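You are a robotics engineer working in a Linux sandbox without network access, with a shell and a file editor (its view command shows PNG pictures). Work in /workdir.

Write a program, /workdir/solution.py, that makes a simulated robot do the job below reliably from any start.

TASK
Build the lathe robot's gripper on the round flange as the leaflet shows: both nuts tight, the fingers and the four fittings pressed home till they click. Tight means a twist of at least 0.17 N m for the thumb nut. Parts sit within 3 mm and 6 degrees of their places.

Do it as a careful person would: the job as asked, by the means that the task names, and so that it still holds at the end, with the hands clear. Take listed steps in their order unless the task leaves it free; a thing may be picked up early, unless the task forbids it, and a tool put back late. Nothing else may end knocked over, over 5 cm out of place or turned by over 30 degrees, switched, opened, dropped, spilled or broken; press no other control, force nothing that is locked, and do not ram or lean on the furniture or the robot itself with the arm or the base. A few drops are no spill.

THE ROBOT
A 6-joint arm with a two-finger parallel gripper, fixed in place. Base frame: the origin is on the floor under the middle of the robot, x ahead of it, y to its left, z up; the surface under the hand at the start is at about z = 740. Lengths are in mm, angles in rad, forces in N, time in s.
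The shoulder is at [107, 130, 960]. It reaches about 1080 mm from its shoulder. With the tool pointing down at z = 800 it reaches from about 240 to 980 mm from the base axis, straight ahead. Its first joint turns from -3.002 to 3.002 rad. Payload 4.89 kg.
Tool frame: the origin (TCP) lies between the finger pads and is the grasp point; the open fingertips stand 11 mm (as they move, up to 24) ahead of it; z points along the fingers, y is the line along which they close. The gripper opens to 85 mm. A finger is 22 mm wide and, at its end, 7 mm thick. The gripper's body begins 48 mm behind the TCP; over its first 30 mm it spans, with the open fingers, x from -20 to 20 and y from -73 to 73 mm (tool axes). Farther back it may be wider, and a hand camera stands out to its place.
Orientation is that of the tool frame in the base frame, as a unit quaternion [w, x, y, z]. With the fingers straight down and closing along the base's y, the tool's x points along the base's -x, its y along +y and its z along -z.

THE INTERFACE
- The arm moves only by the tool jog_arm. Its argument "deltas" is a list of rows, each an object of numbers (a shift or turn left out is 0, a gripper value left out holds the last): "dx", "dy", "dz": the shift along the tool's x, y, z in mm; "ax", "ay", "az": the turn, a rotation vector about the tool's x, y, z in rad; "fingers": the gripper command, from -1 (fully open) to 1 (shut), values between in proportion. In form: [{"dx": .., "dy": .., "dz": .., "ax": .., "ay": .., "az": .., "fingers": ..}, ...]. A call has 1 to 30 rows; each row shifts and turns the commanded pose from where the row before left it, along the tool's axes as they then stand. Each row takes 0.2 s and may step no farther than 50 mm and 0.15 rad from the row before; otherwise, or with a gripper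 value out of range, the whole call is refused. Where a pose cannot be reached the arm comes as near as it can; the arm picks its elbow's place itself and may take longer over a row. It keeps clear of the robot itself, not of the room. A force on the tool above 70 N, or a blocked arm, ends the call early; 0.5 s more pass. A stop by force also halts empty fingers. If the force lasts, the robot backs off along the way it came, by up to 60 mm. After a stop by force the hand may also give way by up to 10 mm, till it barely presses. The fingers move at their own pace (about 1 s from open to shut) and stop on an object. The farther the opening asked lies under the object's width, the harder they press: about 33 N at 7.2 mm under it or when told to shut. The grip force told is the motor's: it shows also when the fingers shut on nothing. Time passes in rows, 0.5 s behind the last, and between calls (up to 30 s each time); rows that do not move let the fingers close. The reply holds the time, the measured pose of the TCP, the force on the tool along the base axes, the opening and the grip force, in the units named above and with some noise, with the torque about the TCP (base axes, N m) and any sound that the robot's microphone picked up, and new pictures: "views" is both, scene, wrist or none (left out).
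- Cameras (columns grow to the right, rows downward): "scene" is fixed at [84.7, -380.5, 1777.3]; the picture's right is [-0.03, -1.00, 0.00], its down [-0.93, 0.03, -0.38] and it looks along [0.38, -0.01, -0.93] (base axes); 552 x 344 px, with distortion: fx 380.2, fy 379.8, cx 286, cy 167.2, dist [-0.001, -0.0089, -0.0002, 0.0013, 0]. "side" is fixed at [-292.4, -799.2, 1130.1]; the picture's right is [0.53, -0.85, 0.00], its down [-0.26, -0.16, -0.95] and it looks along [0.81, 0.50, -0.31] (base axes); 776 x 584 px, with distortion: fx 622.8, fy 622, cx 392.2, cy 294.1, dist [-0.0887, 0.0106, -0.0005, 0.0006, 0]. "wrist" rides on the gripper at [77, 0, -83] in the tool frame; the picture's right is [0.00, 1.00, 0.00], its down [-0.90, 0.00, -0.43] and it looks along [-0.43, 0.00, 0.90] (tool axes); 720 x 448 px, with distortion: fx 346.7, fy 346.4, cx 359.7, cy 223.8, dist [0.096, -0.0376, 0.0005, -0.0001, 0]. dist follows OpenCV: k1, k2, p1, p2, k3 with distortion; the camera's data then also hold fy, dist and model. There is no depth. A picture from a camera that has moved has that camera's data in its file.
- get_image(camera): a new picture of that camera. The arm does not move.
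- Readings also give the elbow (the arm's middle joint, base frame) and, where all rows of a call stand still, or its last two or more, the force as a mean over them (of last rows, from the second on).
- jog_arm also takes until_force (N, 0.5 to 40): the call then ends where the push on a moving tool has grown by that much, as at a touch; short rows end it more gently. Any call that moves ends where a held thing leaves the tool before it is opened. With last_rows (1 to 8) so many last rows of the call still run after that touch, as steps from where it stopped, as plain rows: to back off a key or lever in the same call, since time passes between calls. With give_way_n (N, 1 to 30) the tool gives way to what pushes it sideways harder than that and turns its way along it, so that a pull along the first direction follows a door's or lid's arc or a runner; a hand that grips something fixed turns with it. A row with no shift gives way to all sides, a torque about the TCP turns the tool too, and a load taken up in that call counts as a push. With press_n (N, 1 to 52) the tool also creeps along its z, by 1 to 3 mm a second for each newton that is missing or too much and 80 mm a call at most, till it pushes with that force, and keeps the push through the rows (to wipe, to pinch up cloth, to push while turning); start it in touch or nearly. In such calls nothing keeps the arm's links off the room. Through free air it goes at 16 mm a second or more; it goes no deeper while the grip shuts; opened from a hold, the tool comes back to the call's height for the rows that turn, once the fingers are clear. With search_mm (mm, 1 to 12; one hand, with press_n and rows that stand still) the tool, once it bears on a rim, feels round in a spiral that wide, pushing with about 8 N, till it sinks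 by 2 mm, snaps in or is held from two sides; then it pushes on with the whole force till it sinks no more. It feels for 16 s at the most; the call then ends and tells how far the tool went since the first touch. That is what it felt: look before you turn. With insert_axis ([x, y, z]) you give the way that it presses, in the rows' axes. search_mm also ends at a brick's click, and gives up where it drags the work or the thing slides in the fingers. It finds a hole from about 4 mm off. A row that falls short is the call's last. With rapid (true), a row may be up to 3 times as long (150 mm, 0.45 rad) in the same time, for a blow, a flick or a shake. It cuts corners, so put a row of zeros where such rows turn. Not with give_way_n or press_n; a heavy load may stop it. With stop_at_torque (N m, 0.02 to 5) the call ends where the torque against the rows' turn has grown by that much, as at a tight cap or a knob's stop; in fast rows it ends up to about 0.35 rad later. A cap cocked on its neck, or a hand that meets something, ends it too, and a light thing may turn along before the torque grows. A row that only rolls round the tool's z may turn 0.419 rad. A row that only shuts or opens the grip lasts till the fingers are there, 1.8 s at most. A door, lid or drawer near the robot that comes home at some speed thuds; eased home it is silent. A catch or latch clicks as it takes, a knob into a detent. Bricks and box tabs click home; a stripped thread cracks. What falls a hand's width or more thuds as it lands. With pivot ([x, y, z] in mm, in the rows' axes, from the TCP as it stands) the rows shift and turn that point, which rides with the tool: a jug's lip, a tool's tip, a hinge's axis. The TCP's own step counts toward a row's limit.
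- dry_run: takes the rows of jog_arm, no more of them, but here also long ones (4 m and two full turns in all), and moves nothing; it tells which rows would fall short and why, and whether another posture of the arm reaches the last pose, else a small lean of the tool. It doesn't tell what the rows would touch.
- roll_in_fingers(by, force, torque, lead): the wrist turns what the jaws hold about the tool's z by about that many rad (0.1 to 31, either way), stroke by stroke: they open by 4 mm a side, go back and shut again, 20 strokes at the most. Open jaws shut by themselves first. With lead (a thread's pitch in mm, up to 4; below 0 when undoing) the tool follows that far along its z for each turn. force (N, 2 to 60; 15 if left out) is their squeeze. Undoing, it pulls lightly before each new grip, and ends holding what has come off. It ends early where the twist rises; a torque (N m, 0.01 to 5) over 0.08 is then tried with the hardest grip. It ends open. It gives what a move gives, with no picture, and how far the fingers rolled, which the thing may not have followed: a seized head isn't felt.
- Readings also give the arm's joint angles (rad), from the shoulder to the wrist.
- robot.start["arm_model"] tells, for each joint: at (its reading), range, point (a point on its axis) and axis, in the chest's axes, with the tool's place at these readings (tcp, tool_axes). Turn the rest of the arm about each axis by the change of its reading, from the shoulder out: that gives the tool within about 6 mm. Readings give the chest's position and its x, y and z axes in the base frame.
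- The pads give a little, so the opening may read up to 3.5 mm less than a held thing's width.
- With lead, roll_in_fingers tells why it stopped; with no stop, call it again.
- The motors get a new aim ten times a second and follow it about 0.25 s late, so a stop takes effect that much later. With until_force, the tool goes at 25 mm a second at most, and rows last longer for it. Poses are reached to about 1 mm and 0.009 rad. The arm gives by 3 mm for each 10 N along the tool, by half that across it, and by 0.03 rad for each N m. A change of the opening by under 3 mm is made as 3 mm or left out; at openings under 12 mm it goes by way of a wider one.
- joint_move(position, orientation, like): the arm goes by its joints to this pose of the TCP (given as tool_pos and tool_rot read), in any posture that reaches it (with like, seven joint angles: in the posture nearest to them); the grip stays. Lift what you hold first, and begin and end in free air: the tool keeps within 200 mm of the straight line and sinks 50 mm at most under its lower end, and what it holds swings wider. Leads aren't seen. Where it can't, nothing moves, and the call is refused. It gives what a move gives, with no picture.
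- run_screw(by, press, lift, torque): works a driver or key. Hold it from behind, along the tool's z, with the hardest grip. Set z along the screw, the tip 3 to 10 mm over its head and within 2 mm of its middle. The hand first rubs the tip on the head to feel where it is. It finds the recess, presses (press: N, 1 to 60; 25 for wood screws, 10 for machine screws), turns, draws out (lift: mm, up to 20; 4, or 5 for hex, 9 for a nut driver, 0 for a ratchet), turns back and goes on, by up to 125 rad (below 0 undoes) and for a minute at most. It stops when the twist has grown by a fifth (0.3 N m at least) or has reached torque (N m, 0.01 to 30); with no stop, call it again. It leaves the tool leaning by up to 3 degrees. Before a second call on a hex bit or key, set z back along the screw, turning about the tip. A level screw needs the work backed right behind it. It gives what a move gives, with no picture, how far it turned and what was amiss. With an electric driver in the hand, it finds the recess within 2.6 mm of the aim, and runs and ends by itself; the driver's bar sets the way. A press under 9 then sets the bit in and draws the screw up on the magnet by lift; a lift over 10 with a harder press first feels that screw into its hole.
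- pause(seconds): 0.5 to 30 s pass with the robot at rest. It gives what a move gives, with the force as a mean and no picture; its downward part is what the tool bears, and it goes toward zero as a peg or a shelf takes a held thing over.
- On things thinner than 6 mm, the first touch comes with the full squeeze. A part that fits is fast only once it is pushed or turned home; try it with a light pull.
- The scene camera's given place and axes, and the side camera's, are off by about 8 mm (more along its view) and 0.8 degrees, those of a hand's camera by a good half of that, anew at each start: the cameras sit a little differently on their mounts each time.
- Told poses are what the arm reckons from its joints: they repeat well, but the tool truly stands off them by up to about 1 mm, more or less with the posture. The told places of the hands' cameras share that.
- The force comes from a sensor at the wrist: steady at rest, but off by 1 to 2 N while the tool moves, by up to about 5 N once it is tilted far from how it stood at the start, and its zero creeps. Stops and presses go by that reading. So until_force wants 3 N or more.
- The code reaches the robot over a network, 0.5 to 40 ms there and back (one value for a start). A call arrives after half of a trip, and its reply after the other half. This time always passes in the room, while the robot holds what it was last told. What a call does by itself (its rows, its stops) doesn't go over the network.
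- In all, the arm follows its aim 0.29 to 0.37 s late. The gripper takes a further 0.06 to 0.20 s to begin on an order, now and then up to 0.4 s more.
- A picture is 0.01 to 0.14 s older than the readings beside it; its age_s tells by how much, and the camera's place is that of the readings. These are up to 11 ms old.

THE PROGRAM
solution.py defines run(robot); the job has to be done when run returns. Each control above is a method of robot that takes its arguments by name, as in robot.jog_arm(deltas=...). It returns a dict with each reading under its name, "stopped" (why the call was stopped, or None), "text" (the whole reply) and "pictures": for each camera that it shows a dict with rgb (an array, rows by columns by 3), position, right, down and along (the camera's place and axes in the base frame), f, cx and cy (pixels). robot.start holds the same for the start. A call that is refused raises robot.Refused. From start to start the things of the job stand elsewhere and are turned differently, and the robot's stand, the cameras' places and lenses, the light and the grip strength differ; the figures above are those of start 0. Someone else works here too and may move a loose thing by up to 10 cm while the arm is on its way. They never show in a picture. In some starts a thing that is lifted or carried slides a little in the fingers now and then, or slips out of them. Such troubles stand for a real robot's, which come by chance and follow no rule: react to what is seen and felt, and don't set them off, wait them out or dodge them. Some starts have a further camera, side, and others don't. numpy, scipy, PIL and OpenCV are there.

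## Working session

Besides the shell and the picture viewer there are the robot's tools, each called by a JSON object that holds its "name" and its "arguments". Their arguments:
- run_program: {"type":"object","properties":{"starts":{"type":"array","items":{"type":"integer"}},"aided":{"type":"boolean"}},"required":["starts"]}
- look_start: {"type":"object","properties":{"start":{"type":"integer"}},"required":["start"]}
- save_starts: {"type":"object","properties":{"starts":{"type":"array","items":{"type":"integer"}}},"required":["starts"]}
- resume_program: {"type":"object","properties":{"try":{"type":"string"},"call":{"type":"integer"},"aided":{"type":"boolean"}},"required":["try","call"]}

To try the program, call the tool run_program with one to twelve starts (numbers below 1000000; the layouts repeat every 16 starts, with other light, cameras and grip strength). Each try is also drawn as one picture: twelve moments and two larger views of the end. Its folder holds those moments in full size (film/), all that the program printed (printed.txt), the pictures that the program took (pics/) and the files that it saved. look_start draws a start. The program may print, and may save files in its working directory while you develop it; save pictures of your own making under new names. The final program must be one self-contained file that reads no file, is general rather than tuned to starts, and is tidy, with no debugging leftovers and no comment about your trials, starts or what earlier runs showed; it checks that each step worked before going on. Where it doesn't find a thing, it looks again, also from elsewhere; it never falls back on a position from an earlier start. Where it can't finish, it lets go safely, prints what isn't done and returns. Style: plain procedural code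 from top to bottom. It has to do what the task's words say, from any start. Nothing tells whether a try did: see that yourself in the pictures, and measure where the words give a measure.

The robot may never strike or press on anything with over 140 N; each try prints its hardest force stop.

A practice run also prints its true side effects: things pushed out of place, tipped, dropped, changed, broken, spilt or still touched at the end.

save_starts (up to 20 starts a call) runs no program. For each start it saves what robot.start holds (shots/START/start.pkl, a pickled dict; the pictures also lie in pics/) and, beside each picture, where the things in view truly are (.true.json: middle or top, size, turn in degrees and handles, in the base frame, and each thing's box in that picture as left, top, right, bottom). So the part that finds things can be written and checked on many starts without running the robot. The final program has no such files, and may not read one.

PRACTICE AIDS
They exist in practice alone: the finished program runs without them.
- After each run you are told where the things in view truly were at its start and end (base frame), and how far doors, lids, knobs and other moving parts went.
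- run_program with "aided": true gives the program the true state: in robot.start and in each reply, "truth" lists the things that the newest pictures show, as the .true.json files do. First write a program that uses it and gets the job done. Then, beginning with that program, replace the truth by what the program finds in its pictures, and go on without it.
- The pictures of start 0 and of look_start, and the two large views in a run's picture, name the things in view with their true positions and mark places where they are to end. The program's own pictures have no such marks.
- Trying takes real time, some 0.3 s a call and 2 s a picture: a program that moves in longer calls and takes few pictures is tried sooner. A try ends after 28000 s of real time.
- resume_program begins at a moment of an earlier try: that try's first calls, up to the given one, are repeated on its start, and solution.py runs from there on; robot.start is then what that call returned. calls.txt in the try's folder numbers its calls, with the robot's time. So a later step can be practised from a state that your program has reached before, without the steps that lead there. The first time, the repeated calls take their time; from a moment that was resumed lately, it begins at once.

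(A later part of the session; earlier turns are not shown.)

```bash
cd /workdir && cat src/e_arm.py src/f_job.py
```

```text
# ---------------------------------------------------------------- the arm's reach and its room to move

def posture(T):
    """For a tool pose: the first and last joint's angles, the arm's stretch, and its joints from the hand to the elbow."""
    wrist = apply(T, [0, 0, -242])
    away = wrist - S['shoulder']
    first = np.arctan2(away[1], away[0]) - np.arcsin(min(1.0, 134 / norm(away[:2])))
    side = np.array([-np.sin(first), np.cos(first), 0])
    across = np.cross(T[:3, 2], side)
    bend = wrist - 100 * across / norm(across)
    arm = bend - 134 * side - S['shoulder']
    stretch = norm(arm)
    along = (stretch ** 2 + 425 ** 2 - 392 ** 2) / (2 * stretch)
    elbow = S['shoulder'] + (along * arm + np.sqrt(max(425 ** 2 - along ** 2, 0)) * np.cross(arm, side)) / stretch
    joints = [apply(T, [0, 0, -125]), wrist, bend, bend - 127 * side, elbow]
    return first, np.arctan2(T[:3, 0] @ side, T[:3, 1] @ side), stretch, joints


def reachable(T):
    first, last, stretch, _ = posture(T)
    return abs(first) < 2.9 and abs(last) < 2.95 and 200 < stretch < 802


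def drawn_in(T):
    """The pose, moved toward the robot as far as the arm's length calls for."""
    inward = (S['shoulder'] - T[:3, 3]) * [1, 1, 0]
    for _ in range(150):
        if posture(T)[2] < 802:
            break
        T = frame(3 * inward / norm(inward)) @ T
    return T


def obstacles(but=None):
    return np.vstack([apply(t['pose'], SHAPES[t['kind']]['cloud']) for t in S['things'] if t is not but])


def box_gap(points, middles, halves):
    d = abs(points[:, None] - middles) - halves
    return (norm(np.maximum(d, 0), axis=2) + np.minimum(d.max(2), 0)).min(initial=99)


def room(T, width, points):
    """The least gap between these points and the hand and arm, with the tool at this pose."""
    local = apply(inv(T), points)
    gap = box_gap(local[(abs(local - [20, 0, -60]) < 125).all(1)], *hand_boxes(width))
    joints = posture(T)[3]
    high = points[points[:, 2] > min(j[2] for j in joints) - 100]
    for a, b in zip(joints, joints[1:]):
        s = np.clip((high - a) @ (b - a) / norm(b - a) ** 2, 0, 1)
        gap = min(gap, norm(high - a - s[:, None] * (b - a), axis=1).min(initial=999) - 62)
    return gap


def lowest(T, width):
    """The height of the hand's lowest point over the table."""
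    middles, halves = hand_boxes(width)
    hand = (apply(T, middles)[:, 2] - halves @ abs(T[2, :3])).min()
    return min(hand, min(j[2] for j in posture(T)[3]) - 75) - S['table']


def part_room(kind, pose, points):
    """The least gap between these points and the box round a part."""
    low, high = SHAPES[kind]['cloud'].min(0), SHAPES[kind]['cloud'].max(0)
    local = apply(inv(pose), points)
    return box_gap(local[(abs(local) < 160).all(1)], (low + high)[None] / 2, (high - low)[None] / 2)


def between(A, B):
    """Poses from one to another, a row apart, with the hand turning the way that its last joint allows."""
    ends = []
    for T in (A, B):
        first, last = posture(T)[:2]
        lean = swing(-UP, T[:3, 2])
        level = turn(-lean) @ T[:3, :3]
        ends.append(np.r_[T[:3, 3], lean, first - last + wrap(np.arctan2(-level[1, 0], -level[0, 0]) - first + last)])
    step = ends[1] - ends[0]
    count = int(max(norm(step[:3]) / 40, (norm(step[3:6]) + abs(step[6])) / 0.135)) + 1
    return [frame(p[:3], turn(p[3:6]) @ pointing_down(p[6])) for p in np.linspace(*ends, count + 1)[1:]]


def route(goal):
    """A way to the goal: up, across and down, as low as there is room for the hand and for what it holds."""
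    start, points, held = S['aim'], obstacles(), S['held']

    def gap(T):
        free = min(room(T, S['opening'], points), lowest(T, S['opening']))
        return min(free, part_room(held['kind'], T @ held['pose'], points)) if held else free

    best = -99, None
    for detour in (False, True):
        for z in max(start[2, 3], goal[2, 3]) + np.array([0, 20, 45, 75, 110, 150, 200, 260]):
            corners = [drawn_in(raised(T, z - T[2, 3])) for T in (start, goal)]
            if detour:
                front = apply(S['flange'], [0, -80, 0])
                corners.insert(1, frame([*front[:2], z], corners[1][:3, :3]))
            across = [drawn_in(T) for a, b in zip(corners, corners[1:]) for T in between(a, b)]
            ways = between(start, corners[0]), across, between(corners[-1], goal)
            least = min(min(map(gap, ways[0])) + max(0, 14 - gap(start)), min(map(gap, ways[2])) + max(0, 14 - gap(goal)),
                        min(map(gap, across)))
            if least > 12:
                return ways
            best = max(best, (least, ways), key=lambda b: b[0])
    if best[0] < 4:
        raise Trouble('there is no free way for the arm')
    return best[1]


# ---------------------------------------------------------------- moving

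GIVE = np.array([0.15, 0.15, 0.4])  # mm for each newton


def heard(reply):
    S['reply'] = reply
    S['sounds'] += reply['text'].lower().count('snap')
    log('   ', reply['t'], tool_pose()[:3, 3].round(1), reply['wrist_force'], reply['grip_width'], (reply['stopped'] or '')[:60], extra(reply))  #DEV
    return reply


def tool_pose():
    w, x, y, z = S['reply']['tool_rot']
    return frame(S['reply']['tool_pos'], Rotation.from_quat([x, y, z, w]).as_matrix())


def jog(poses, **options):
    """Run through the poses. Returns why the arm stopped early, or None."""
    for i in range(0, len(poses), 30):
        rows = []
        for T in poses[i:i + 30]:
            step = inv(S['aim']) @ T
            rows.append(dict(zip(('dx', 'dy', 'dz', 'ax', 'ay', 'az'), map(float, np.r_[step[:3, 3], turn_of(step[:3, :3])]))))
            S['aim'] = T
        reply = heard(S['robot'].jog_arm(deltas=rows, **options))
        if reply['stopped'] or 'press_n' in options or norm(tool_pose()[:3, 3] - S['aim'][:3, 3]) > 2:
            S['aim'] = frame(-GIVE * reply['wrist_force']) @ tool_pose()
        if S['held'] and reply['grip_width'] < S['opening'] - 5:
            raise Slipped
        if reply['stopped']:
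            return reply['stopped']
    return None


def move(goal, **options):
    return jog(between(S['aim'], goal), **options)


def travel(goal):
    for way in route(goal):
        if len(way) > 1 or not np.allclose(way[0], S['aim'], atol=1e-3):
            if jog(way):
                raise Trouble('the arm was stopped on its way')


def settle(goal):
    """Go to a pose nearby, and take out what the arm misses it by."""
    move(goal)
    for _ in range(3):
        now = tool_pose()
        shift, twist = goal[:3, 3] - now[:3, 3], turn_of(goal[:3, :3] @ now[:3, :3].T)
        shift, twist = shift * (abs(shift) > 0.65), twist * (abs(twist) > 0.006)
        if not shift.any() and not twist.any():
            break
        S['aim'] = frame(goal[:3, 3] - shift, turn(-twist) @ goal[:3, :3])
        move(goal)


def open_to(width):
    S['opening'] = float(np.clip(width, 0, 85))
    heard(S['robot'].jog_arm(deltas=[dict(fingers=1 - S['opening'] / 42.5)]))


def photo():
    view = make_view(S['robot'].get_image(camera='wrist')['pictures']['wrist'], S['reply']['grip_width'])
    view['tool'] = view['told'] @ inv(S['mount'])
    keep(view)  #DEV
    return view


def looking(point, heading, elevation, distance):
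    """The tool's pose at which the hand camera has this point in the middle of its picture."""
    slant = np.radians(elevation) - np.arcsin(S['mount'][2, 2])
    aim = frame(point, pointing_down(heading) @ turn([0, slant, 0]))
    return aim @ frame(-S['mount'][:3, 3] - distance * S['mount'][:3, 2])


def look_at(point, heading, elevation=70, distance=200):
    """Take a picture of a place, from the free and reachable stand that is nearest to the one asked for."""
    points = obstacles()
    stands = [(abs(dh) + abs(de) / 40 + dd / 80, looking(point, heading + dh, elevation + de, distance + dd))
              for dh in np.arange(-3, 3.1, 0.5) for de in (0, -12, 12, -24, -36) for dd in (0, 40, 90, 160)]
    for _, T in sorted(stands, key=lambda s: s[0]):
        if reachable(T) and T[2, 2] < -0.75 and room(T, S['opening'], points) > 18 and lowest(T, S['opening']) > 55:
            travel(T)
            return photo()
    raise Trouble('there is no stand to look from')


def outward(point):
    return np.arctan2(*(point - S['shoulder'])[1::-1])


# ---------------------------------------------------------------- getting to know the table

def get_bearings():
    """Find the flange, calibrate the hand camera on it, and find the leaflet."""
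    flange = spot_flange(make_view(S['reply']['pictures']['scene']))
    back = yaw_of(flange) + np.pi / 2
    views = []
    for x, y, heading, elevation, distance in ((0, 0, 0, 90, 320), (-130, 0, 0, 65, 250), (130, 0, 0, 65, 250), (0, 0, 0, 45, 240),
                                               (0, 0, 1.6, 65, 240), (0, -30, 1.6, 90, 240), (0, -30, -1.6, 90, 240), (0, 0, -1.6, 65, 240)):
        move(drawn_in(looking(apply(flange, [x, y, 0]), back + heading, elevation, distance)))
        views.append(photo())
        if len(views) == 1:
            flange = spot_flange(views[0])
    S['flange'], S['correction'], found = calibrate(views, flange)
    log('calibrated', S['flange'][:3, 3], S['correction'][:3, 3], found)  #DEV
    S['table'] = S['flange'][2, 3] - FLANGE_HEIGHT
    views = [make_view(v['picture'], v['width']) for v in views]
    bare = apply(S['flange'], circle(60, 0))
    S['white'] = np.median(np.vstack([chroma(sample(v['rgb'], project(v, v['cam'], bare)[None]))[0] for v in views]), 0)
    open_to(0)
    for x, y in ((0, -110), (-330, -110), (-400, 170), (-150, 170), (150, 170), (400, 170), (330, -110)):
        move(drawn_in(looking(apply(S['flange'], [x, y, -FLANGE_HEIGHT]), back, 80, 340)))
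        views.append(photo())
    S['things'] = [dict(kind='flange', pose=S['flange'], fixed=True), dict(kind='leaflet', pose=find_leaflet(views), fixed=True)]
    take_stock(views)
    log_things()  #DEV


def loose(kind=None):
    return [t for t in S['things'] if not t.get('fixed') and kind in (None, t['kind'])]


def in_rack(thing):
    return thing['pose'][2, 3] > S['table'] + 3


def refresh(views, target=None):
    """Bring the list of loose things up to date with new views; the target is identified anew."""
    view = views[-1]
    for thing in loose():
        kind, pose = thing['kind'], thing['pose']
        if shown(view, kind, pose) > 0.7 and not in_rack(thing):
            mask = outline(view, kind, pose) & (view['clear'] > 0)
            if thing is target or colour_at(view, 'table')[mask].mean() > (0.8 if PARTS[kind][1] == 'grey' else 0.6):
                S['things'] = [t for t in S['things'] if t is not thing]
    take_stock(views)


# ---------------------------------------------------------------- picking up

# How a part is taken: the grip's middle along its x, the fingertips' height over its foot, and its width there.
GRIPS = {'orange fitting': (0, 27, 14), 'brass nozzle': (0, 30, 12), 'red valve': (0, 24, 16), 'blue valve': (0, 24, 16),
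         'spring': (0, 3, 21.5), 'housing': (0, 10, 56), 'piston': (0, 19, 10), 'jaw guide': (0, 6, 56), 'wedge': (0, 9, 24),
         'jaw': (2.3, 21, 16), 'cover': (0, 1.8, 56), 'nut': (0, 21, 22), 'finger': (0, 8, 28), 'pad': (-3.5, 10, 26)}


def turns(kind):
    alike = PARTS[kind][2]
    return [upright(0, 0, 0, yaw) for yaw in np.arange(alike or 24) * 2 * np.pi / (alike or 24)]


def grasps(kind, tilt=0.0):
    """Tool poses, in a part's frame, that take it."""
    x, height, width = GRIPS[kind]
    tip = frame([x, 0, height + 11 * abs(np.sin(tilt))])
    headings = np.arange(24) * np.pi / 12 if PARTS[kind][2] == 0 else (0, np.pi)
    return [backed(tip @ frame([0, 0, 0], pointing_down(h) @ turn([0, tilt, 0])), fingertip(width)) for h in headings]


def grasp_room(T, width, points, rise):
    """The room that the hand has at a pose and on its way down to it; none where the arm does not reach."""
    if not (reachable(T) and reachable(raised(T, rise))) or lowest(T, width) < 1:
        return -99
    return min(room(raised(T, h), width, points) for h in np.linspace(0, rise, 3))


def best_seating(kind, seat, grasp):
    """Of the turns in which a part may sit, the one that leaves the hand most room: that room and the part's pose."""
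    points, width = obstacles(), GRIPS[kind][2] + 8
    poses = [seat @ t for t in turns(kind)]
    rooms = [min(grasp_room(raised(P @ grasp, 10 * (kind == 'wedge')), width, points, 70), 8) - abs(posture(P @ grasp)[1]) for P in poses]
    k = int(np.argmax(rooms))
    return rooms[k] + abs(posture(poses[k] @ grasp)[1]), poses[k]


def plan_pick(thing, seat):
    kind, points = thing['kind'], obstacles(thing)
    plans = []
    for grasp in grasps(kind):
        T = thing['pose'] @ grasp
        gap = grasp_room(T, GRIPS[kind][2] + 12, points, 50)
        if gap > 2 and (PARTS[kind][2] == 0 or best_seating(kind, seat, grasp)[0] > 0):
            plans.append((min(gap, 12) - abs(posture(T)[1]), grasp))
    return max(plans, key=lambda p: p[0])[1] if plans else None


def nearest(kind, point, within=np.inf):
    things = [t for t in loose(kind) if norm(t['pose'][:2, 3] - point[:2]) < within]
    return min(things, key=lambda t: norm(t['pose'][:2, 3] - point[:2]), default=None)


def in_hand(view, held, free):
    """The held part's pose in the tool's frame as a view shows it, given how freely it may have shifted and turned."""
    def posed(x):
        return nudge(x * free) @ held['pose']
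    camera = S['mount'] @ S['correction']
    x, found = fit(SHAPES[held['kind']], [view], lambda x: [inv(posed(x)) @ camera], np.zeros(6), prior=3.0)
    show('hand', held['kind'], [view], view['tool'] @ posed(x), found, x * free)  #DEV
    return posed(x), found


def pick(thing, grasp, first):
    """Go down over a part, look once more, and take it. Returns whether it is in the hand."""
    kind, width = thing['kind'], GRIPS[thing['kind']][2]
    T = thing['pose'] @ grasp
    open_to(max(width + 12, 45))
    travel(drawn_in(backed(T, height_of(kind) - GRIPS[kind][1] + 25)))
    view = photo()
    if not in_rack(thing):
        refresh([first, view], thing)
    again = nearest(kind, thing['pose'][:3, 3], 4)
    if again is None:
        return False
    pose, found = fit_on_table(SHAPES[kind], [view], again['pose'], (4, 3, 2, 2))
    show('last', kind, [view], pose, found)  #DEV
    alike = PARTS[kind][2]
    off = wrap((yaw_of(pose) - yaw_of(thing['pose'])) * alike) / max(alike, 1)
    if found < 0.35 or abs(off) > 0.2:
        return False
    pose = again['pose'] = upright(*pose[:3, 3], yaw_of(thing['pose']) + off)
    T = pose @ grasp
    open_to(width + 12)
    settle(backed(T, height_of(kind) - GRIPS[kind][1] + 4))
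    if move(T, until_force=8):
        move(backed(S['aim'], 40))
        return False
    settle(T)
    open_to(0)
    S['opening'] = S['reply']['grip_width']
    if abs(S['opening'] - width + 1.5) > 3.5:
        open_to(width + 12)
        move(backed(T, 40))
        return False
    S['things'] = [t for t in S['things'] if t is not again]
    held = dict(kind=kind, pose=inv(tool_pose()) @ pose)
    held['pose'][1, 3] = 0
    held['pose'], found = in_hand(photo(), held, np.array([1, 1, 0, 0, 0, 1]))
    S['held'] = held
    S['picked'] = (inv(S['flange']) @ tool_pose())[:3, 3]  #DEV
    move(drawn_in(raised(S['aim'], 30)))
    return True


def fetch(kind, seat):
    for _ in range(6):
        thing = nearest(kind, seat[:3, 3])
        if thing is None:
            raise Trouble('the %s was not found' % kind)
        spot = middle_of(kind, thing['pose'])
        view = look_at(spot - 25 * np.array([np.cos(outward(spot)), np.sin(outward(spot)), 0]) * 0, outward(spot), 62, 190)
        refresh([view], thing)
        thing = nearest(kind, spot, 30)
        if thing is None:
            continue
        show('first', kind, [view], thing['pose'], thing['mark'])  #DEV
        grasp = plan_pick(thing, seat)
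        if grasp is None:
            raise Trouble('the %s cannot be taken' % kind)
        if pick(thing, grasp, view):
            return
    raise Trouble('the %s could not be picked up' % kind)


# ---------------------------------------------------------------- putting in place

# The steps in the leaflet's order: the part, its seat on the flange (x, y, z, turn), and how far above it the way in begins.
STEPS = [(kind, (x, y, -12.5, 0), 12.5) for kind, (x, y) in PORTS.items()] + [
    ('spring', (0, 0, 0, 0), 6), ('housing', (0, 0, 0, 0), 76), ('piston', (0, 0, 14, 0), 16), ('jaw guide', (0, 0, 30, 0), 46),
    ('wedge', (0, 0, 36, 0), 18), ('jaw', (21, 0, 36, 0), 18), ('jaw', (-21, 0, 36, np.pi), 18), ('cover', (0, 0, 54, 0), 24),
    ('nut', (52, 0, 62, 0), 14), ('nut', (-52, 0, 62, 0), 14), ('finger', (23.4, 0, 63, 0), 15), ('finger', (-23.4, 0, 63, np.pi), 15),
    ('pad', (17.6, 0, 83, 0), 28), ('pad', (-17.6, 0, 83, np.pi), 28)]


def foot_over(seat):
    return (tool_pose() @ S['held']['pose'])[2, 3] - seat[2, 3]


def put(kind, seat, depth):
    held = S['held']
    seat = best_seating(kind, seat, inv(held['pose']))[1]
    travel(raised(seat @ inv(held['pose']), depth + 25))
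    view = photo()
    pose, found = in_hand(view, held, np.array([1, 1, 1, 0, 1, 1]))
    view['clear'][outline(view, kind, view['tool'] @ pose, 4)] = 0
    for thing in S['things']:
        if thing.get('built'):
            view['clear'][outline(view, thing['kind'], thing['pose'], 2)] = 0
    flange, found = fit_on_table(SHAPES['flange'], [view], S['flange'], (4, 3, 2, 2))
    show('flange', 'flange', [view], flange, found, (inv(S['flange']) @ flange)[:2, 3], np.degrees(yaw_of(inv(S['flange']) @ flange)))  #DEV
    T = frame(flange[:3, 3] - S['flange'][:3, 3]) @ seat @ inv(held['pose'])
    settle(raised(T, depth + 3))
    log('miss', (inv(T) @ tool_pose())[:2, 3])  #DEV
    move(raised(T, 9.5 if kind == 'wedge' else -1.5), until_force=6)
    log('foot', foot_over(seat), (inv(T) @ tool_pose())[:2, 3])  #DEV
    if foot_over(seat) > {'wedge': 11, 'nut': 16, 'finger': 6}.get(kind, 2.5):
        jog([S['aim']] * 10, press_n=10, search_mm=3)
        log('searched', foot_over(seat), (inv(T) @ S['aim'])[:2, 3])  #DEV
    if kind == 'nut':
        for _ in range(5):
            heard(S['robot'].roll_in_fingers(by=31, force=15, torque=0.25, lead=1.0))
            log('rolled', foot_over(seat), S['reply']['torque'])  #DEV
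            if 'twist' in S['reply']['text']:
                break
        S['aim'] = tool_pose()
    elif kind in PORTS or kind == 'finger':
        jog([S['aim']] * 10, press_n=28)
        log('pressed', foot_over(seat), (inv(T) @ S['aim'])[:2, 3])  #DEV
    if S['reply']['wrist_force'][2] > 3:
        move(tool_pose())
        log('relaxed', foot_over(seat), (inv(T) @ tool_pose())[:2, 3], T[:3, :3].T @ S['reply']['wrist_force'])  #DEV
    open_to(GRIPS[kind][2] + 8)
    S['held'] = None
    move(raised(S['aim'], height_of(kind) - GRIPS[kind][1] + 20))
    S['things'].append(dict(kind=kind, pose=seat, fixed=True, built=True))
    show('done', kind, [photo()], seat, 0)  #DEV


def run(robot):
    S.update(robot=robot, reply=robot.start, table=740.0, correction=np.eye(4), held=None, things=[], sounds=0,
             opening=robot.start['grip_width'], shoulder=np.array([60.0, 0, 960]))
    S['aim'] = tool_pose()
    S['mount'] = inv(S['aim']) @ make_view(robot.start['pictures']['wrist'])['told']
    try:
        get_bearings()
        for kind, place, depth in STEPS:
            log('STEP', kind)  #DEV
            seat = S['flange'] @ upright(*place)
            for _ in range(3):
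                try:
                    fetch(kind, seat)
                    put(kind, seat, depth)
                    break
                except Slipped:
                    log('SLIPPED', kind, (inv(S['flange']) @ tool_pose())[:3, 3], S['picked'])  #DEV
                    S['held'] = None
                    open_to(0)
                    spot = tool_pose()[:3, 3] * [1, 1, 0] + UP * S['table']
                    refresh([look_at(spot, outward(spot), 75, 280)])
                    log_things()  #DEV
    except Trouble as trouble:
        print('Not done:', trouble)
    finally:  #DEV
        finish_log()  #DEV
```

```bash
cd /workdir && cat dev/build.py dev/hooks.py dev/lib.py dev/t7.py dev/pics.py dev/track.py; ls runs runs/012_start0 | head -60; cat runs/012_start0/log.txt | head -150
```

```text
import glob,sys
t=''.join(open(f).read() for f in sorted(glob.glob('/workdir/src/[a-z]_*.py')))
if 'final' in sys.argv:
    t=''.join(l for l in t.splitlines(True) if not l.rstrip().endswith('#DEV'))
else:
    t+=open('/workdir/dev/hooks.py').read()
compile(t,'solution.py','exec')
open('/workdir/solution.py','w').write(t)
print(len(t.splitlines()),'lines')


import pickle, time, re
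np.set_printoptions(suppress=True, precision=2, linewidth=200, legacy='1.25')
LOG = dict(lines=[], tiles=[], n=0, views=[], t0=time.time())
def log(*a):
    LOG['lines'].append(' '.join(str(round(float(x), 2)) if isinstance(x, (float, np.floating)) else str(x) for x in a))
    with open('log.txt', 'a') as f: f.write(LOG['lines'][-1] + '\n')
def extra(reply):
    known = ('t:', 'tool_pos', 'tool_rot', 'wrist_force', 'torque', 'grip_width', 'grip_force', 'joint angles', 'elbow', 'chest', 'mean force', 'stopped', 'picture', 'wrist', 'scene', 'joints allow')
    return ' | '.join(l for l in reply['text'].split('\n') if l.strip() and not l.strip().lower().startswith(known))[:400]
def log_things():
    for t in S['things']:
        R = inv(S['flange']) @ t['pose']
        log('thing', t['kind'], R[:3, 3].round(1), round(np.degrees(yaw_of(R))), t.get('mark', 0.0))
def keep(view):
    LOG['n'] += 1
    view['n'] = LOG['n']
    log('photo', LOG['n'])
    pic = dict(view['picture']); pic['rgb'] = cv2.imencode('.png', pic['rgb'])[1]
    state = {k: S[k] for k in ('table', 'correction', 'mount', 'flange', 'white', 'held', 'opening', 'shoulder', 'aim') if k in S}
    state['things'] = [{k: v for k, v in t.items() if k != 'view'} for t in S['things']]
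    if state.get('held'): state['held'] = {k: v for k, v in state['held'].items() if k != 'view'}
    with open('views.pkl', 'ab') as f: pickle.dump((LOG['n'], pic, view['width'], state), f)
def show(tag, kind, views, pose, found, *more):
    R = inv(S['flange']) @ pose
    log('  #', tag, kind, views[-1].get('n'), R[:3, 3].round(2), round(np.degrees(yaw_of(R)), 1), 'found', float(found), *more)
    size = 190
    for view in views:
        _, uv, n, _ = seen_edges(SHAPES[kind], view, inv(pose) @ view['cam'])
        if len(uv) < 5: continue
        c = (uv.min(0) + uv.max(0)) / 2; half = (uv.max(0) - uv.min(0)).max() / 2 + 16
        k = size / (2 * half)
        M = np.array([[-k, 0, size / 2 + k * c[0]], [0, -k, size / 2 + k * c[1]]])
        im = cv2.warpAffine(view['rgb'][:, :, ::-1].astype(np.uint8), M, (size, size), flags=cv2.INTER_CUBIC)
        for p in (uv @ M[:, :2].T + M[:, 2])[::2]: cv2.circle(im, (int(p[0] * 16), int(p[1] * 16)), 8, (255, 0, 255), -1, cv2.LINE_AA, 4)
        cv2.putText(im, '%s %s %s %.2f' % (view.get('n'), tag, kind[:6], found), (2, 12), 0, 0.4, (0, 255, 255), 1)
        LOG['tiles'].append(im)
def finish_log():
    log('END', S['reply']['t'], 'real', round(time.time() - LOG['t0']))
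    T = LOG['tiles']
    for i in range(0, len(T), 60):
        ims = T[i:i + 60]
        while len(ims) % 10: ims.append(ims[0] * 0)
        cv2.imwrite('sheet%d.jpg' % (i // 60), np.vstack([np.hstack(ims[j:j + 10]) for j in range(0, len(ims), 10)]))
import pickle,glob,sys,json,os,time
exec(''.join(open(f).read() for f in sorted(glob.glob('/workdir/src/[a-z]_*.py'))))
np.set_printoptions(suppress=True,linewidth=200,precision=2)
def data(s):
    return pickle.load(open(f'/workdir/runs/00{6 if s<8 else 7}_start{s}/data.pkl','rb'))
def truth(s):
    out={}
    for f in glob.glob(f'/workdir/shots/{s}/pics/*.true.json'):
        j=json.load(open(f))
        for t in (j if isinstance(j,list) else j.get('things',j)):
            out[(t['name'],tuple(t.get('middle',t.get('top'))))]=t
    return list(out.values())
def grid(ims,cols,name):
    ims=list(ims)
    while len(ims)%cols: ims.append(ims[0]*0)
    cv2.imwrite(name,np.vstack([np.hstack(ims[i:i+cols]) for i in range(0,len(ims),cols)]))
def truth(s):
    out={}
    for f in glob.glob(f'/workdir/shots/{s}/pics/*.true.json'):
        for t in json.load(open(f))['things']: out[(t['name'],tuple(t['centre']))]=t
    return list(out.values())
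def overlay(model,views,pose,size=200,pad=12,text=None):
    out=[]
    for view in views:
        _,uv,n,_=seen_edges(model,view,inv(pose)@view['cam'])
        if len(uv)<5: continue
        c=(uv.min(0)+uv.max(0))/2; half=(uv.max(0)-uv.min(0)).max()/2+pad
        k=size/(2*half)
        M=np.array([[-k,0,size/2+k*c[0]],[0,-k,size/2+k*c[1]]])
        im=cv2.warpAffine(view['rgb'][:,:,::-1].astype(np.uint8),M,(size,size),flags=cv2.INTER_CUBIC)
        for p in uv@M[:,:2].T+M[:,2]: cv2.circle(im,(int(p[0]*16),int(p[1]*16)),10,(255,0,255),-1,cv2.LINE_AA,4)
        if text: cv2.putText(im,text,(2,12),0,0.4,(0,255,255),1)
        out.append(im)
    return out
def setup(s):
    d=data(s);F,C,M=pickle.load(open('/workdir/dev/cals.pkl','rb'))[s]
    S.clear();S.update(table=F[2,3]-36,correction=C,mount=M,flange=F)
    return [make_view(v[1],v[3]) for v in d['views']]
def setup(s):
    d=data(s);F,C,M=pickle.load(open('/workdir/dev/cals.pkl','rb'))[s]
    S.clear();S.update(table=F[2,3]-36,correction=C,mount=M,flange=F,things=[])
    V=[make_view(v[1],v[3]) for v in d['views']]
    S['white']=np.mean([np.median(chroma(sample(v['rgb'],project(v,v['cam'],apply(F,circle(60,0)))[None]))[0],0) for v in V[:8]],0)
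    return V
def load(run):
    out={}
    with open(f'/workdir/runs/{run}/views.pkl','rb') as f:
        while True:
            try: n,pic,w,st=pickle.load(f)
            except EOFError: return out
            out[n]=(pic,w,st)
def restore(V,n):
    pic,w,st=V[n];S.clear();S.update(st)
    v=make_view(dict(pic,rgb=cv2.imdecode(pic['rgb'],1)),w);v['tool']=v['told']@inv(S['mount']);v['n']=n
    return v
def log(*a): pass
def show(*a): pass
def bgr(v): return np.ascontiguousarray(v['picture']['rgb'][::-1,::-1,::-1])
from lib import *
np.set_printoptions(legacy="1.25")
NM={'coil spring':'spring','cylinder housing':'housing','brass wedge':'wedge','cover plate':'cover','sliding jaw':'jaw','grip pad':'pad','gripper finger':'finger','thumb nut':'nut','red air valve':'red valve'}
for s in map(int,sys.argv[1:]):
    V=setup(s);F=S['flange'];t=time.time()
    L=find_leaflet(V)
    S['things']=[dict(kind='flange',pose=F),dict(kind='leaflet',pose=L)]
    S['log']=[];S['all']=[]
    take_stock(V[:1]+V[8:])
    print('start',s,round(time.time()-t,1),'s',len(S['things']))
    T=truth(s);used=set()
    for col,mark,kind,pose,area,view,log in S['all']:
        if kind is None: print('  none',col,area);continue
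        k=min(range(len(T)),key=lambda k:norm(np.array(T[k]['centre'][:2])-pose[:2,3]));tt=T[k]
        d=norm(np.array(tt['centre'][:2])-pose[:2,3]);nm=NM.get(tt['name'],tt['name'])
        sym=PARTS.get(kind,(0,0,0))[2];dy=np.degrees(wrap((yaw_of(pose)-np.radians(tt['yaw']))*sym))/max(sym,1)
        rival=[l for l in log if l[2]!=kind or (sym and abs(wrap(np.radians(l[4]-np.degrees(yaw_of(pose)))*sym))>0.4)][:1]
        ok=(d<3 and nm==kind and abs(dy)<5) or (d>15 and kind in('blue valve','rack'))
        if ok and mark>0.3: used.add(k) if d<3 else 0
        if (not ok and mark>0.2) or ok and (mark<0.45 or (rival and rival[0][0]>mark-0.05)):
            print('  ','ok ' if ok else 'BAD',col,kind,round(mark,2),round(area),(nm,round(d,1),round(dy)),log[0][1],log[0][5],rival)
    print('   missing',[T[k]['name'] for k in range(len(T)) if k not in used and T[k]['name']!='brass nozzle'])
from lib import *
ims=[]
for a in sys.argv[1:]:
    run,ns=a.split(':');V=load(run)
    for n in map(int,ns.split(',')):
        n=n if n>0 else max(V)+1+n
        im=bgr(restore(V,n));cv2.putText(im,f'{run} {n}',(4,440),0,0.6,(0,255,255),1)
        ims.append(cv2.resize(im,None,fx=0.8,fy=0.8,interpolation=cv2.INTER_AREA))
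grid(ims,min(3,len(ims)),'/workdir/dev/o.png')
from lib import *
run=sys.argv[1];X,Y=map(float,sys.argv[2:4]);V=load(run);ims=[]
for n in V:
    if 'flange' not in V[n][2] or n<int(sys.argv[4]): continue
    v=restore(V,n);p=apply(S['flange'],[[X,Y,-20]]);uv=project(v,v['cam'],p)
    if not in_sight(v,uv,10)[0]: continue
    d=(p[0]-v['cam'][:3,3])@v['cam'][:3,2];k=d/346*1.3
    M=np.array([[-k,0,80+k*uv[0,0]],[0,-k,80+k*uv[0,1]]])
    im=cv2.warpAffine(v['rgb'][:,:,::-1].astype(np.uint8),M,(160,160));cv2.putText(im,str(n),(2,14),0,0.5,(0,255,255),1);ims.append(im)
grid(ims[:44],11,'o.png')
runs:
002_start1
003_start0
004_start0
005_start0
006_start0
006_start1
006_start2
006_start3
006_start4
006_start5
006_start6
006_start7
007_start10
007_start11
007_start12
007_start13
007_start14
007_start15
007_start8
007_start9
009_start0
010_start0
011_start0
012_start0
012_start10
012_start3
012_start5

runs/012_start0:
calls.txt
film
film.png
log.txt
pics
printed.txt
sheet0.jpg
sheet1.jpg
solution.py
views.pkl
    3.5 [ 501.3 -374.3  987.8] [0.2, 0.4, -0.5] 85.2  
photo 1
    6.0 [ 563.2 -239.2  919.5] [0.7, -0.4, 0.3] 85.2  
photo 2
    8.1 [ 363.3 -407.1  918.9] [0.4, -0.1, 0.2] 85.2  
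photo 3
    10.4 [ 434.6 -296.1  892.4] [0.3, -1.1, 0.8] 85.2  
photo 4
    14.9 [ 468.3 -362.6  909.9] [0.0, -0.2, 0.1] 85.2  
photo 5
    16.4 [ 489.4 -296.3  908.6] [-0.6, 0.4, -0.1] 85.2  
photo 6
    23.1 [ 441.8 -342.3  908.3] [1.1, -0.5, 0.7] 85.2  
    23.9 [ 440.4 -343.9  908.1] [0.6, -1.0, -0.1] 85.2  
photo 7
    25.4 [ 503.1 -326.   910.7] [-0.3, 0.1, -0.4] 85.2  
photo 8
calibrated [ 487.32 -346.02  775.53] [ 2.57 -0.62 -1.89] 0.93
    27.9 [ 503.  -326.2  910.8] [-0.5, 0.0, -0.5] 0.0  
    31.4 [ 404.6 -263.9  973.7] [0.5, -0.4, -1.1] 0.0  
photo 9
    34.0 [637.2 -29.2 974.8] [-0.5, 0.3, -0.2] 0.0  
photo 10
    36.2 [ 846.8 -169.6  973.8] [-0.1, -0.2, -0.8] 0.0  
photo 11
    38.9 [ 708.9 -354.   974. ] [-0.1, 0.0, -1.0] 0.0  
photo 12
    41.3 [ 495.  -568.2  974. ] [0.1, -0.2, -0.9] 0.0  
photo 13
    43.4 [ 317.1 -744.   973.4] [0.2, -0.1, -0.8] 0.0  
photo 14
    46.5 [ 169.3 -497.4  972.7] [-0.5, -0.1, -0.9] 0.0  
photo 15
thing flange [-0.  0.  0.] 0 0.0
thing leaflet [ 25. 190. -36.] 0 0.0
thing housing [ -44.1 -133.4  -36. ] 166 0.83
thing cover [-363.2 -132.1  -36. ] -101 0.85
thing jaw guide [-184.7   -5.5  -36. ] -165 0.77
thing rack [239.9  85.4 -36. ] 180 0.72
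thing orange fitting [307.4  85.4 -31. ] 180 0.7
thing brass nozzle [217.4  85.4 -31. ] 180 0.67
thing finger [357.7 134.7 -36. ] -17 0.71
thing piston [-340.4   65.6  -36. ] 136 0.72
thing jaw [-80.   67.2 -36. ] 166 0.69
thing finger [309.9 186.2 -36. ] -121 0.62
thing jaw [242.  -11.2 -36. ] 115 0.67
thing spring [-217.2 -160.5  -36. ] 135 0.79
thing nut [337.4 -35.2 -36. ] 135 0.81
thing nut [106.9  -4.1 -36. ] 135 0.75
thing wedge [-278.5  102.2  -36. ] -144 0.86
thing pad [106.9 -72.4 -36. ] 173 0.56
thing pad [ 387.8 -122.8  -36. ] 5 0.65
thing blue valve [ 348.1 -126.8  -36. ] 135 0.65
thing red valve [241.7 127.1 -36. ] 135 0.61
STEP orange fitting
    57.9 [ 326.2 -617.   972.7] [0.4, 0.4, -0.5] 0.0  
    59.2 [ 325.9 -616.9  861.2] [0.2, 0.0, 0.0] 0.0  
photo 16
  # first orange fitting 16 [307.4   85.36 -31.  ] 180.0 found 0.7
    61.5 [ 325.8 -616.8  861.6] [0.1, 0.1, 0.2] 44.8  
    62.5 [ 330.3 -624.5  861.2] [-0.2, -0.3, 0.6] 45.2  
    63.3 [ 330.3 -624.5  849.9] [-0.1, -0.4, 0.1] 44.8  
photo 17
  # last orange fitting 17 [307.33  85.14 -31.  ] 179.9 found 0.68
    64.4 [ 330.2 -624.5  849.9] [-0.2, -0.2, 0.0] 26.0  
    65.2 [ 330.2 -624.8  828.4] [0.3, -0.3, 0.2] 26.0  
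    66.0 [ 330.5 -622.7  828.5] [-0.5, -0.1, 0.1] 26.0  
    66.8 [ 330.2 -624.   828.7] [-0.3, 0.1, 0.0] 26.0  
    68.8 [ 330.2 -623.9  795. ] [0.3, 0.1, -0.3] 26.0  
    69.6 [ 330.2 -623.8  795. ] [0.3, 0.0, 0.0] 26.0  
    70.8 [ 330.2 -623.8  795. ] [0.2, 0.1, 0.1] 14.0  
photo 18
  # hand orange fitting 18 [307.15  84.88 -30.62] 179.9 found 0.44 [-0.12  0.57  0.    0.    0.    0.01]
    71.7 [ 330.1 -623.5  825.5] [0.3, -0.5, 0.0] 14.0  
    73.0 [ 329.9 -623.2  896.6] [-0.1, -0.1, -0.8] 14.0  
    75.0 [ 502.  -406.   895.4] [0.6, -0.6, -0.7] 14.0  
    76.0 [ 502.5 -407.   851.1] [-0.6, -0.1, -0.5] 14.0  
photo 19
  # hand orange fitting 19 [32.75 54.23 23.72] -165.3 found 0.67 [-0.8   0.01  1.44  0.   -0.42  0.01]
  # flange flange 19 [-0.14 -0.03  0.  ] 0.0 found 0.52 [-0.14 -0.03] 0.04
    77.0 [ 502.4 -406.4  828.9] [0.3, -0.2, 0.6] 14.0  
    77.8 [ 501.2 -406.8  829. ] [0.4, 0.2, -0.1] 14.0  
    78.6 [ 501.1 -406.   829.1] [0.2, -0.2, -0.2] 14.0  
miss [-0.08 -0.22]
    79.8 [ 501.3 -405.9  824. ] [0.5, 0.1, -0.7] 14.0 stopped in row 1: the force on the tool changed by as much a 
foot 10.5 [-0.07  0.01]
    87.3 [ 501.5 -404.2  814.4] [0.1, -0.9, 0.6] 14.0 stopped in row 10: it sank and bears again, or is held from  the tool went since the first touch: [0.3, 1.5, 0.2]
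searched 0.9 [1.47 1.1 ]
    89.9 [ 501.5 -405.   812.9] [-4.4, 5.0, 26.3] 14.0  heard: snap
pressed -0.6 [-0.28  0.88]
    90.8 [ 501.5 -405.2  812.9] [-0.3, -3.6, 3.6] 14.0  
relaxed -0.6 [0.48 0.56] [-2.99 -2.06 -3.58]
    92.8 [ 501.5 -405.3  812.9] [0.7, -0.6, 0.1] 22.8  
    93.8 [ 501.9 -404.1  862. ] [0.3, -0.4, -0.2] 22.8  
photo 20
  # done orange fitting 20 [ 32.   52.  -12.5] -165.0 found 0.0
STEP brass nozzle
    94.7 [ 501.1 -404.   870.9] [-0.2, -0.5, -0.2] 22.8  
    97.2 [ 389.9 -551.1  871.2] [0.4, 0.1, 0.1] 22.8  
    98.0 [ 388.4 -553.   871. ] [0.7, 0.2, 0.3] 22.8  
photo 21
  # first brass nozzle 21 [217.4   85.41 -31.  ] 180.0 found 0.67
    99.6 [ 388.3 -553.   871. ] [0.7, 0.6, 0.5] 44.8  
    100.8 [ 393.  -560.1  871.2] [-0.1, -0.3, 0.2] 44.8  
    101.6 [ 393.1 -560.4  870.5] [0.4, 0.0, -0.1] 44.8  
photo 22
  # last brass nozzle 22 [217.38  84.98 -31.  ] 179.7 found 0.66
    102.9 [ 393.1 -560.4  870.6] [0.0, 0.0, -0.2] 23.6  
    103.7 [ 393.1 -560.1  849.2] [0.2, -0.2, -0.2] 23.6  
    104.5 [ 393.  -560.1  849.2] [-0.3, 0.1, 0.4] 23.6  
    107.4 [ 392.9 -560.   798.2] [0.4, -0.1, 0.5] 23.6  
    108.2 [ 392.9 -560.   798.3] [0.2, 0.0, 0.6] 23.6  
    109.4 [ 393.1 -559.9  798.4] [1.1, 0.1, 0.8] 12.0  
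photo 23
  # hand brass nozzle 23 [217.8   84.88 -30.75] 179.9 found 0.49 [-0.22  0.53  0.    0.    0.    0.01]
    110.3 [ 393.2 -560.1  828.2] [0.1, -0.1, -0.9] 12.0  
    111.6 [ 393.3 -560.3  899.2] [0.1, 0.1, -1.6] 12.0  
    114.5 [ 545.1 -361.5  899.5] [-0.3, -0.1, 0.0] 12.0  
    115.5 [ 545.6 -361.8  854.2] [0.1, 0.0, -0.3] 12.0  
photo 24
  # hand brass nozzle 24 [-30.17  52.27  25.07] -150.2 found 0.65 [ 0.64  0.09 -0.26  0.   -0.57  0.02]
  # flange flange 24 [-0.06 -0.14  0.  ] -0.0 found 0.48 [-0.06 -0.14] -0.04
    116.4 [ 545.3 -361.8  831.7] [-0.2, 0.0, -0.7] 11.6  
    117.2 [ 546.4 -360.5  832.5] [0.5, -0.8, -0.7] 11.6  
miss [-0.21 -0.02]
    118.7 [ 546.5 -360.1  818.8] [0.8, 0.1, 1.3] 11.6 stopped in row 1: the force on the tool changed by as much a 
foot 1.9 [-0.02  0.35]
    121.3 [ 546.8 -360.5  815.8] [-1.8, 1.7, 25.8] 11.6  heard: snap
pressed -1.1 [-0.9   0.31]
    122.1 [ 546.9 -360.6  815.8] [1.7, -2.3, 2.2] 11.6  
relaxed -1.1 [-0.66  0.29] [-2.83 -0.42 -2.2 ]
    123.6 [ 546.8 -360.6  815.7] [-0.9, 0.1, 0.1] 19.6  
    124.6 [ 546.5 -360.3  880.8] [-0.3, 0.3, -0.1] 19.6  
photo 25
  # done brass nozzle 25 [-32.   52.  -12.5] -150.0 found 0.0
STEP red valve
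    126.8 [ 401.3 -599.7  879.8] [0.4, -0.5, 0.6] 19.6  
    127.7 [ 401.5 -599.1  846.5] [-0.2, -0.3, 0.5] 19.6  
photo 26
  # first red valve 26 [241.76 126.74 -36.  ] 135.6 found 0.7
    129.5 [ 401.3 -599.   846.2] [0.0, 0.2, 0.9] 44.8  
    130.4 [ 405.6 -606.   846.2] [0.2, -0.4, -0.8] 44.8  
    131.2 [ 405.9 -606.3  826.1] [-0.3, -0.8, 0.2] 44.8  
photo 27
  # last red valve 27 [241.63 126.49 -36.  ] 137.0 found 0.69
    132.7 [ 405.8 -606.1  825.9] [-0.4, -0.6, 0.4] 27.6  
    133.5 [ 405.8 -605.   804.7] [0.1, -0.7, 0.2] 27.6  
    134.3 [ 405.7 -607.4  806.3] [0.5, 0.1, -0.2] 27.6  
    135.1 [ 405.8 -606.   806. ] [0.5, 0.3, 0.0] 27.6  
    136.5 [ 405.9 -605.8  787.6] [-0.1, 0.4, 0.0] 27.6  
```

```bash
cd /workdir && sed -n 150,700p runs/012_start0/log.txt | grep -v '^    *[0-9]' | grep -v '^photo' | cut -c1-170; cat runs/012_start0/printed.txt | tail -30 | cut -c1-400
```

```text
  # hand red valve 28 [240.86 126.73 -35.77] 135.5 found 0.6 [-0.24  0.47  0.    0.    0.   -0.01]
  # hand red valve 29 [ 31.8  -51.43  26.05] 135.0 found 0.77 [-0.37 -0.14  0.62  0.   -0.35  0.01]
  # flange flange 29 [-0.06  0.05  0.  ] 0.0 found 0.68 [-0.06  0.05] 0.03
miss [ 0.39 -0.01]
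foot 10.81 [0.24 0.22]
searched 0.96 [ 1.26 -0.92]
pressed -1.93 [ 0.03 -0.61]
relaxed -1.95 [0.71 0.31] [-2.75 -1.23 -0.51]
  # done red valve 30 [ 32.  -52.  -12.5] 135.0 found 0.0
STEP blue valve
  # first blue valve 31 [ 347.91 -126.92  -36.  ] 134.8 found 0.73
  # last blue valve 32 [ 347.98 -127.09  -36.  ] 134.6 found 0.7
  # hand blue valve 33 [ 347.77 -127.29  -35.96] 134.7 found 0.64 [ 0.06  0.51  0.    0.    0.   -0.01]
  # hand blue valve 34 [-31.61 -51.42  24.67] -164.9 found 0.82 [-0.36  0.01  0.74  0.   -0.5  -0.01]
  # flange flange 34 [-0.24 -0.01  0.  ] -0.0 found 0.72 [-0.24 -0.01] -0.04
miss [-0.39  0.15]
foot 0.61 [ 0.16 -0.52]
pressed -1.6 [-1.19  0.09]
relaxed -1.6 [-0.14  0.19] [-2.04  2.34 -1.81]
  # done blue valve 35 [-32.  -52.  -12.5] -165.0 found 0.0
STEP spring
  # first spring 36 [-216.89 -160.33  -36.  ] 134.5 found 0.69
  # last spring 37 [-217.09 -160.09  -36.  ] 135.1 found 0.69
  # hand spring 38 [-216.81 -160.43  -35.59] 134.5 found 0.61 [ 0.37  0.45  0.    0.    0.   -0.03]
  # hand spring 39 [-0.17  0.43 30.16] 164.8 found 0.7 [ 0.49  0.12 -0.44  0.   -0.65  0.  ]
  # flange flange 39 [-0.07  0.37  0.  ] -0.0 found 0.58 [-0.07  0.37] -0.04
miss [-0.13 -0.1 ]
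foot -0.1 [-0.06  0.17]
  # done spring 40 [-0.  0.  0.] 165.0 found 0.0
STEP housing
  # first housing 41 [ -44.47 -133.64  -36.  ] 166.2 found 0.8
  # last housing 42 [ -44.13 -133.56  -36.  ] 166.2 found 0.83
  # hand housing 43 [ -44.2  -133.74  -35.65] 166.2 found 0.68 [ 0.34  0.62  0.    0.    0.   -0.01]
  # hand housing 44 [ -1.13  -0.31 100.85] 0.4 found 0.81 [-0.07 -0.07  0.61  0.   -0.02 -0.03]
  # flange flange 44 [0.32 0.01 0.  ] 0.0 found 0.79 [0.32 0.01] 0.04
miss [0.   0.58]
foot -0.2 [-0.11  0.66]
  # done housing 45 [-0.  0.  0.] 0.0 found 0.0
STEP piston
  # first piston 46 [-340.31   65.01  -36.  ] 134.3 found 0.65
  # last piston 47 [-340.18   65.46  -36.  ] 133.1 found 0.68
  # hand piston 48 [-339.85   66.07  -35.93] 134.3 found 0.53 [-0.52  0.25  0.    0.    0.   -0.02]
  # hand piston 49 [ 0.76 -0.05 53.81] 104.8 found 0.57 [-0.19  0.14  1.38  0.   -1.18  0.03]
  # flange flange 49 [-0.18  0.08  0.  ] 0.0 found 0.69 [-0.18  0.08] 0.02
miss [-0.38 -0.13]
foot -0.1 [-0.88  0.11]
  # done piston 50 [-0.  0. 14.] 105.0 found 0.0
STEP jaw guide
  # first jaw guide 51 [-184.9    -5.39  -36.  ] -165.4 found 0.74
  # last jaw guide 52 [-184.61   -5.49  -36.  ] -165.4 found 0.74
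  # hand jaw guide 53 [-184.87   -6.06  -35.62] -165.5 found 0.62 [-0.05  0.49  0.    0.    0.    0.03]
  # hand jaw guide 54 [  0.51  -1.6  101.29] -180.0 found 0.77 [-0.07 -0.01  0.47  0.    0.07 -0.01]
  # flange flange 54 [ 0.13 -0.06  0.  ] 0.1 found 0.68 [ 0.13 -0.06] 0.07
miss [0.45 0.41]
foot -0.2 [0.09 0.53]
  # done jaw guide 55 [-0.  0. 30.] 180.0 found 0.0
STEP wedge
  # first wedge 56 [-278.58  101.79  -36.  ] -143.6 found 0.77
  # last wedge 57 [-278.75  102.21  -36.  ] -143.6 found 0.85
  # hand wedge 58 [-279.23  102.16  -35.7 ] -143.4 found 0.74 [ 0.25  0.46  0.    0.    0.   -0.27]
  # hand wedge 59 [ 0.02 -1.17 78.52] -179.6 found 0.82 [-0.15  0.03  0.51  0.   -0.52 -0.15]
  # flange flange 59 [0.16 0.15 0.  ] 0.1 found 0.69 [0.16 0.15] 0.06
miss [-0.49  0.43]
foot 9.7 [-0.18  0.12]
  # done wedge 60 [-0.  0. 36.] 180.0 found 0.0
STEP jaw
  # first jaw 61 [-79.92  67.36 -36.  ] 165.7 found 0.72
  # last jaw 62 [-79.85  67.12 -36.  ] 166.2 found 0.68
  # hand jaw 63 [-78.99  66.9  -35.9 ] 166.0 found 0.2 [0.81 0.61 0.   0.   0.   0.12]
  # hand jaw 64 [21.66 -1.59 79.06] 0.1 found 0.56 [-0.51  0.26  0.52  0.   -0.13 -0.24]
  # flange flange 64 [ 0.43 -0.15  0.  ] 0.0 found 0.62 [ 0.43 -0.15] 0.05
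miss [-0.25  0.09]
foot -0.0 [ 0.16 -0.02]
  # done jaw 65 [21.  0. 36.] 0.0 found 0.0
STEP jaw
  # first jaw 66 [242.   -11.03 -36.  ] 115.8 found 0.57
  # last jaw 67 [241.91 -10.99 -36.  ] 115.2 found 0.71
  # hand jaw 68 [241.35 -11.56 -35.96] 115.3 found 0.57 [ 0.34  0.72  0.    0.    0.   -0.19]
  # hand jaw 69 [-22.26   1.37  78.48] 179.8 found 0.73 [-0.48  0.14  0.69  0.   -0.09 -0.12]
  # flange flange 69 [-0.42  0.1   0.  ] -0.0 found 0.6 [-0.42  0.1 ] -0.01
miss [-0.59 -0.18]
foot 17.6 [-0.79 -0.11]
searched 0.11 [0.25 0.61]
  # done jaw 70 [-21.   0.  36.] 180.0 found 0.0
STEP cover
  # first cover 71 [-363.24 -132.21  -36.  ] -100.7 found 0.82
  # last cover 72 [-363.51 -132.38  -36.  ] -100.7 found 0.77
  # hand cover 73 [-363.67 -132.35  -35.7 ] -100.6 found 0.65 [-0.11  0.55  0.    0.    0.   -0.2 ]
  # hand cover 74 [ -0.5   -0.34 102.68] 179.9 found 0.71 [-0.02  0.03  0.35  0.   -0.18 -0.05]
  # flange flange 74 [ 0.01 -0.09  0.  ] 0.1 found 0.63 [ 0.01 -0.09] 0.07
miss [0.15 0.4 ]
foot -0.0 [0.02 0.94]
relaxed -0.0 [0.02 0.94] [ 0.07 -0.21  0.1 ]
  # done cover 75 [-0.  0. 54.] 180.0 found 0.0
STEP nut
  # first nut 76 [106.8   -4.03 -36.  ] 135.4 found 0.69
  # last nut 77 [106.71  -3.77 -36.  ] 135.9 found 0.78
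  # hand nut 78 [107.21  -3.45 -35.77] 135.3 found 0.66 [0.71 0.76 0.   0.   0.   0.01]
  # hand nut 79 [ 51.98   0.05 100.15] 0.1 found 0.75 [-0.63 -0.15  0.82  0.    0.18 -0.04]
  # flange flange 79 [-0.17  0.09  0.  ] 0.1 found 0.67 [-0.17  0.09] 0.1
miss [-0.09 -0.08]
foot 5.9 [0.11 0.8 ]
rolled 4.11 [-0.05, 0.04, 0.02]
rolled 2.31 [0.04, 0.11, 0.03]
rolled 1.91 [0.02, 0.13, 0.03]
  # done nut 80 [52.  0. 62.] 0.0 found 0.0
STEP nut
  # first nut 81 [337.72 -34.95 -36.  ] 135.1 found 0.71
  # last nut 82 [337.6  -34.79 -36.  ] 135.4 found 0.66
  # hand nut 83 [337.57 -35.08 -35.67] 135.0 found 0.61 [ 0.12  0.69  0.    0.    0.   -0.03]
  # hand nut 84 [-51.73  -1.03 100.84] 105.1 found 0.69 [-0.41 -0.18  0.44  0.    0.17 -0.03]
  # flange flange 84 [ 0.16 -0.06  0.  ] 0.1 found 0.75 [ 0.16 -0.06] 0.07
miss [0.27 0.16]
foot 5.9 [0.57 1.03]
rolled 4.8 [-0.08, 0.1, 0.02]
rolled 2.3 [-0.1, 0.13, 0.02]
rolled 1.8 [-0.07, 0.16, 0.02]
  # done nut 85 [-52.   0.  62.] 105.0 found 0.0
STEP finger
  # first finger 86 [309.4  186.07 -36.  ] -119.0 found 0.77
  # last finger 87 [309.16 185.74 -36.  ] -119.0 found 0.71
  # hand finger 88 [309.18 185.81 -35.6 ] -118.5 found 0.75 [-0.32  0.65  0.    0.    0.   -0.49]
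  # hand finger 89 [ 23.53  -0.73 102.55] -0.4 found 0.82 [ 0.1   0.   -0.1   0.   -0.52  0.36]
  # flange flange 89 [ 0.01 -0.03  0.  ] -0.1 found 0.56 [ 0.01 -0.03] -0.12
miss [-0.32  0.25]
foot 0.5 [0.14 0.03]
pressed -0.7 [ 0.56 -0.69]
relaxed -0.7 [-0.42  0.74] [ 0.42 -0.   -0.1 ]
  # done finger 90 [23.4  0.  63. ] 0.0 found 0.0
STEP finger
  # first finger 91 [357.62 134.67 -36.  ] -17.3 found 0.82
  # last finger 92 [357.51 134.88 -36.  ] -16.9 found 0.72
  # hand finger 93 [356.94 134.44 -35.72] -16.1 found 0.67 [ 0.39  0.56  0.    0.    0.   -0.89]
  # hand finger 94 [-24.28   0.25 103.67] 179.5 found 0.79 [ 0.66  0.01 -0.44  0.   -1.46  0.38]
  # flange flange 94 [-0.25 -0.11  0.  ] 0.0 found 0.61 [-0.25 -0.11] 0.03
miss [-0.02  0.12]
foot 0.6 [0.11 0.56]
pressed -0.7 [ 0.28 -0.8 ]
relaxed -0.6 [0.33 0.34] [ 1.2   0.21 -3.5 ]
  # done finger 95 [-23.4   0.   63. ] 180.0 found 0.0
STEP pad
  # first pad 96 [106.75 -72.81 -36.  ] 173.0 found 0.57
  # last pad 97 [106.78 -72.46 -36.  ] 173.0 found 0.57
  # hand pad 98 [105.86 -73.93 -35.38] 172.7 found 0.46 [ 0.4  -0.02  0.    0.    0.    0.12]
  # hand pad 99 [ 15.93  -0.64 133.77] -0.1 found 0.54 [-1.89  0.68  1.93  0.    0.8  -0.1 ]
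  # flange flange 99 [-0.2  -0.28  0.  ] 0.0 found 0.61 [-0.2  -0.28] 0.0
miss [-0.05 -0.31]
foot -0.59 [-0.11  0.13]
relaxed -0.49 [-0.04  0.06] [-0.71 -0.14 -1.  ]
  # done pad 100 [17.6  0.  83. ] 0.0 found 0.0
STEP pad
  # first pad 101 [ 391.45 -122.39  -36.  ] -174.8 found 0.46
  # last pad 102 [ 387.46 -122.65  -36.  ] 5.5 found 0.56
  # first pad 103 [ 387.61 -122.76  -36.  ] 5.4 found 0.56
  # last pad 104 [ 387.28 -122.56  -36.  ] 5.9 found 0.52
```

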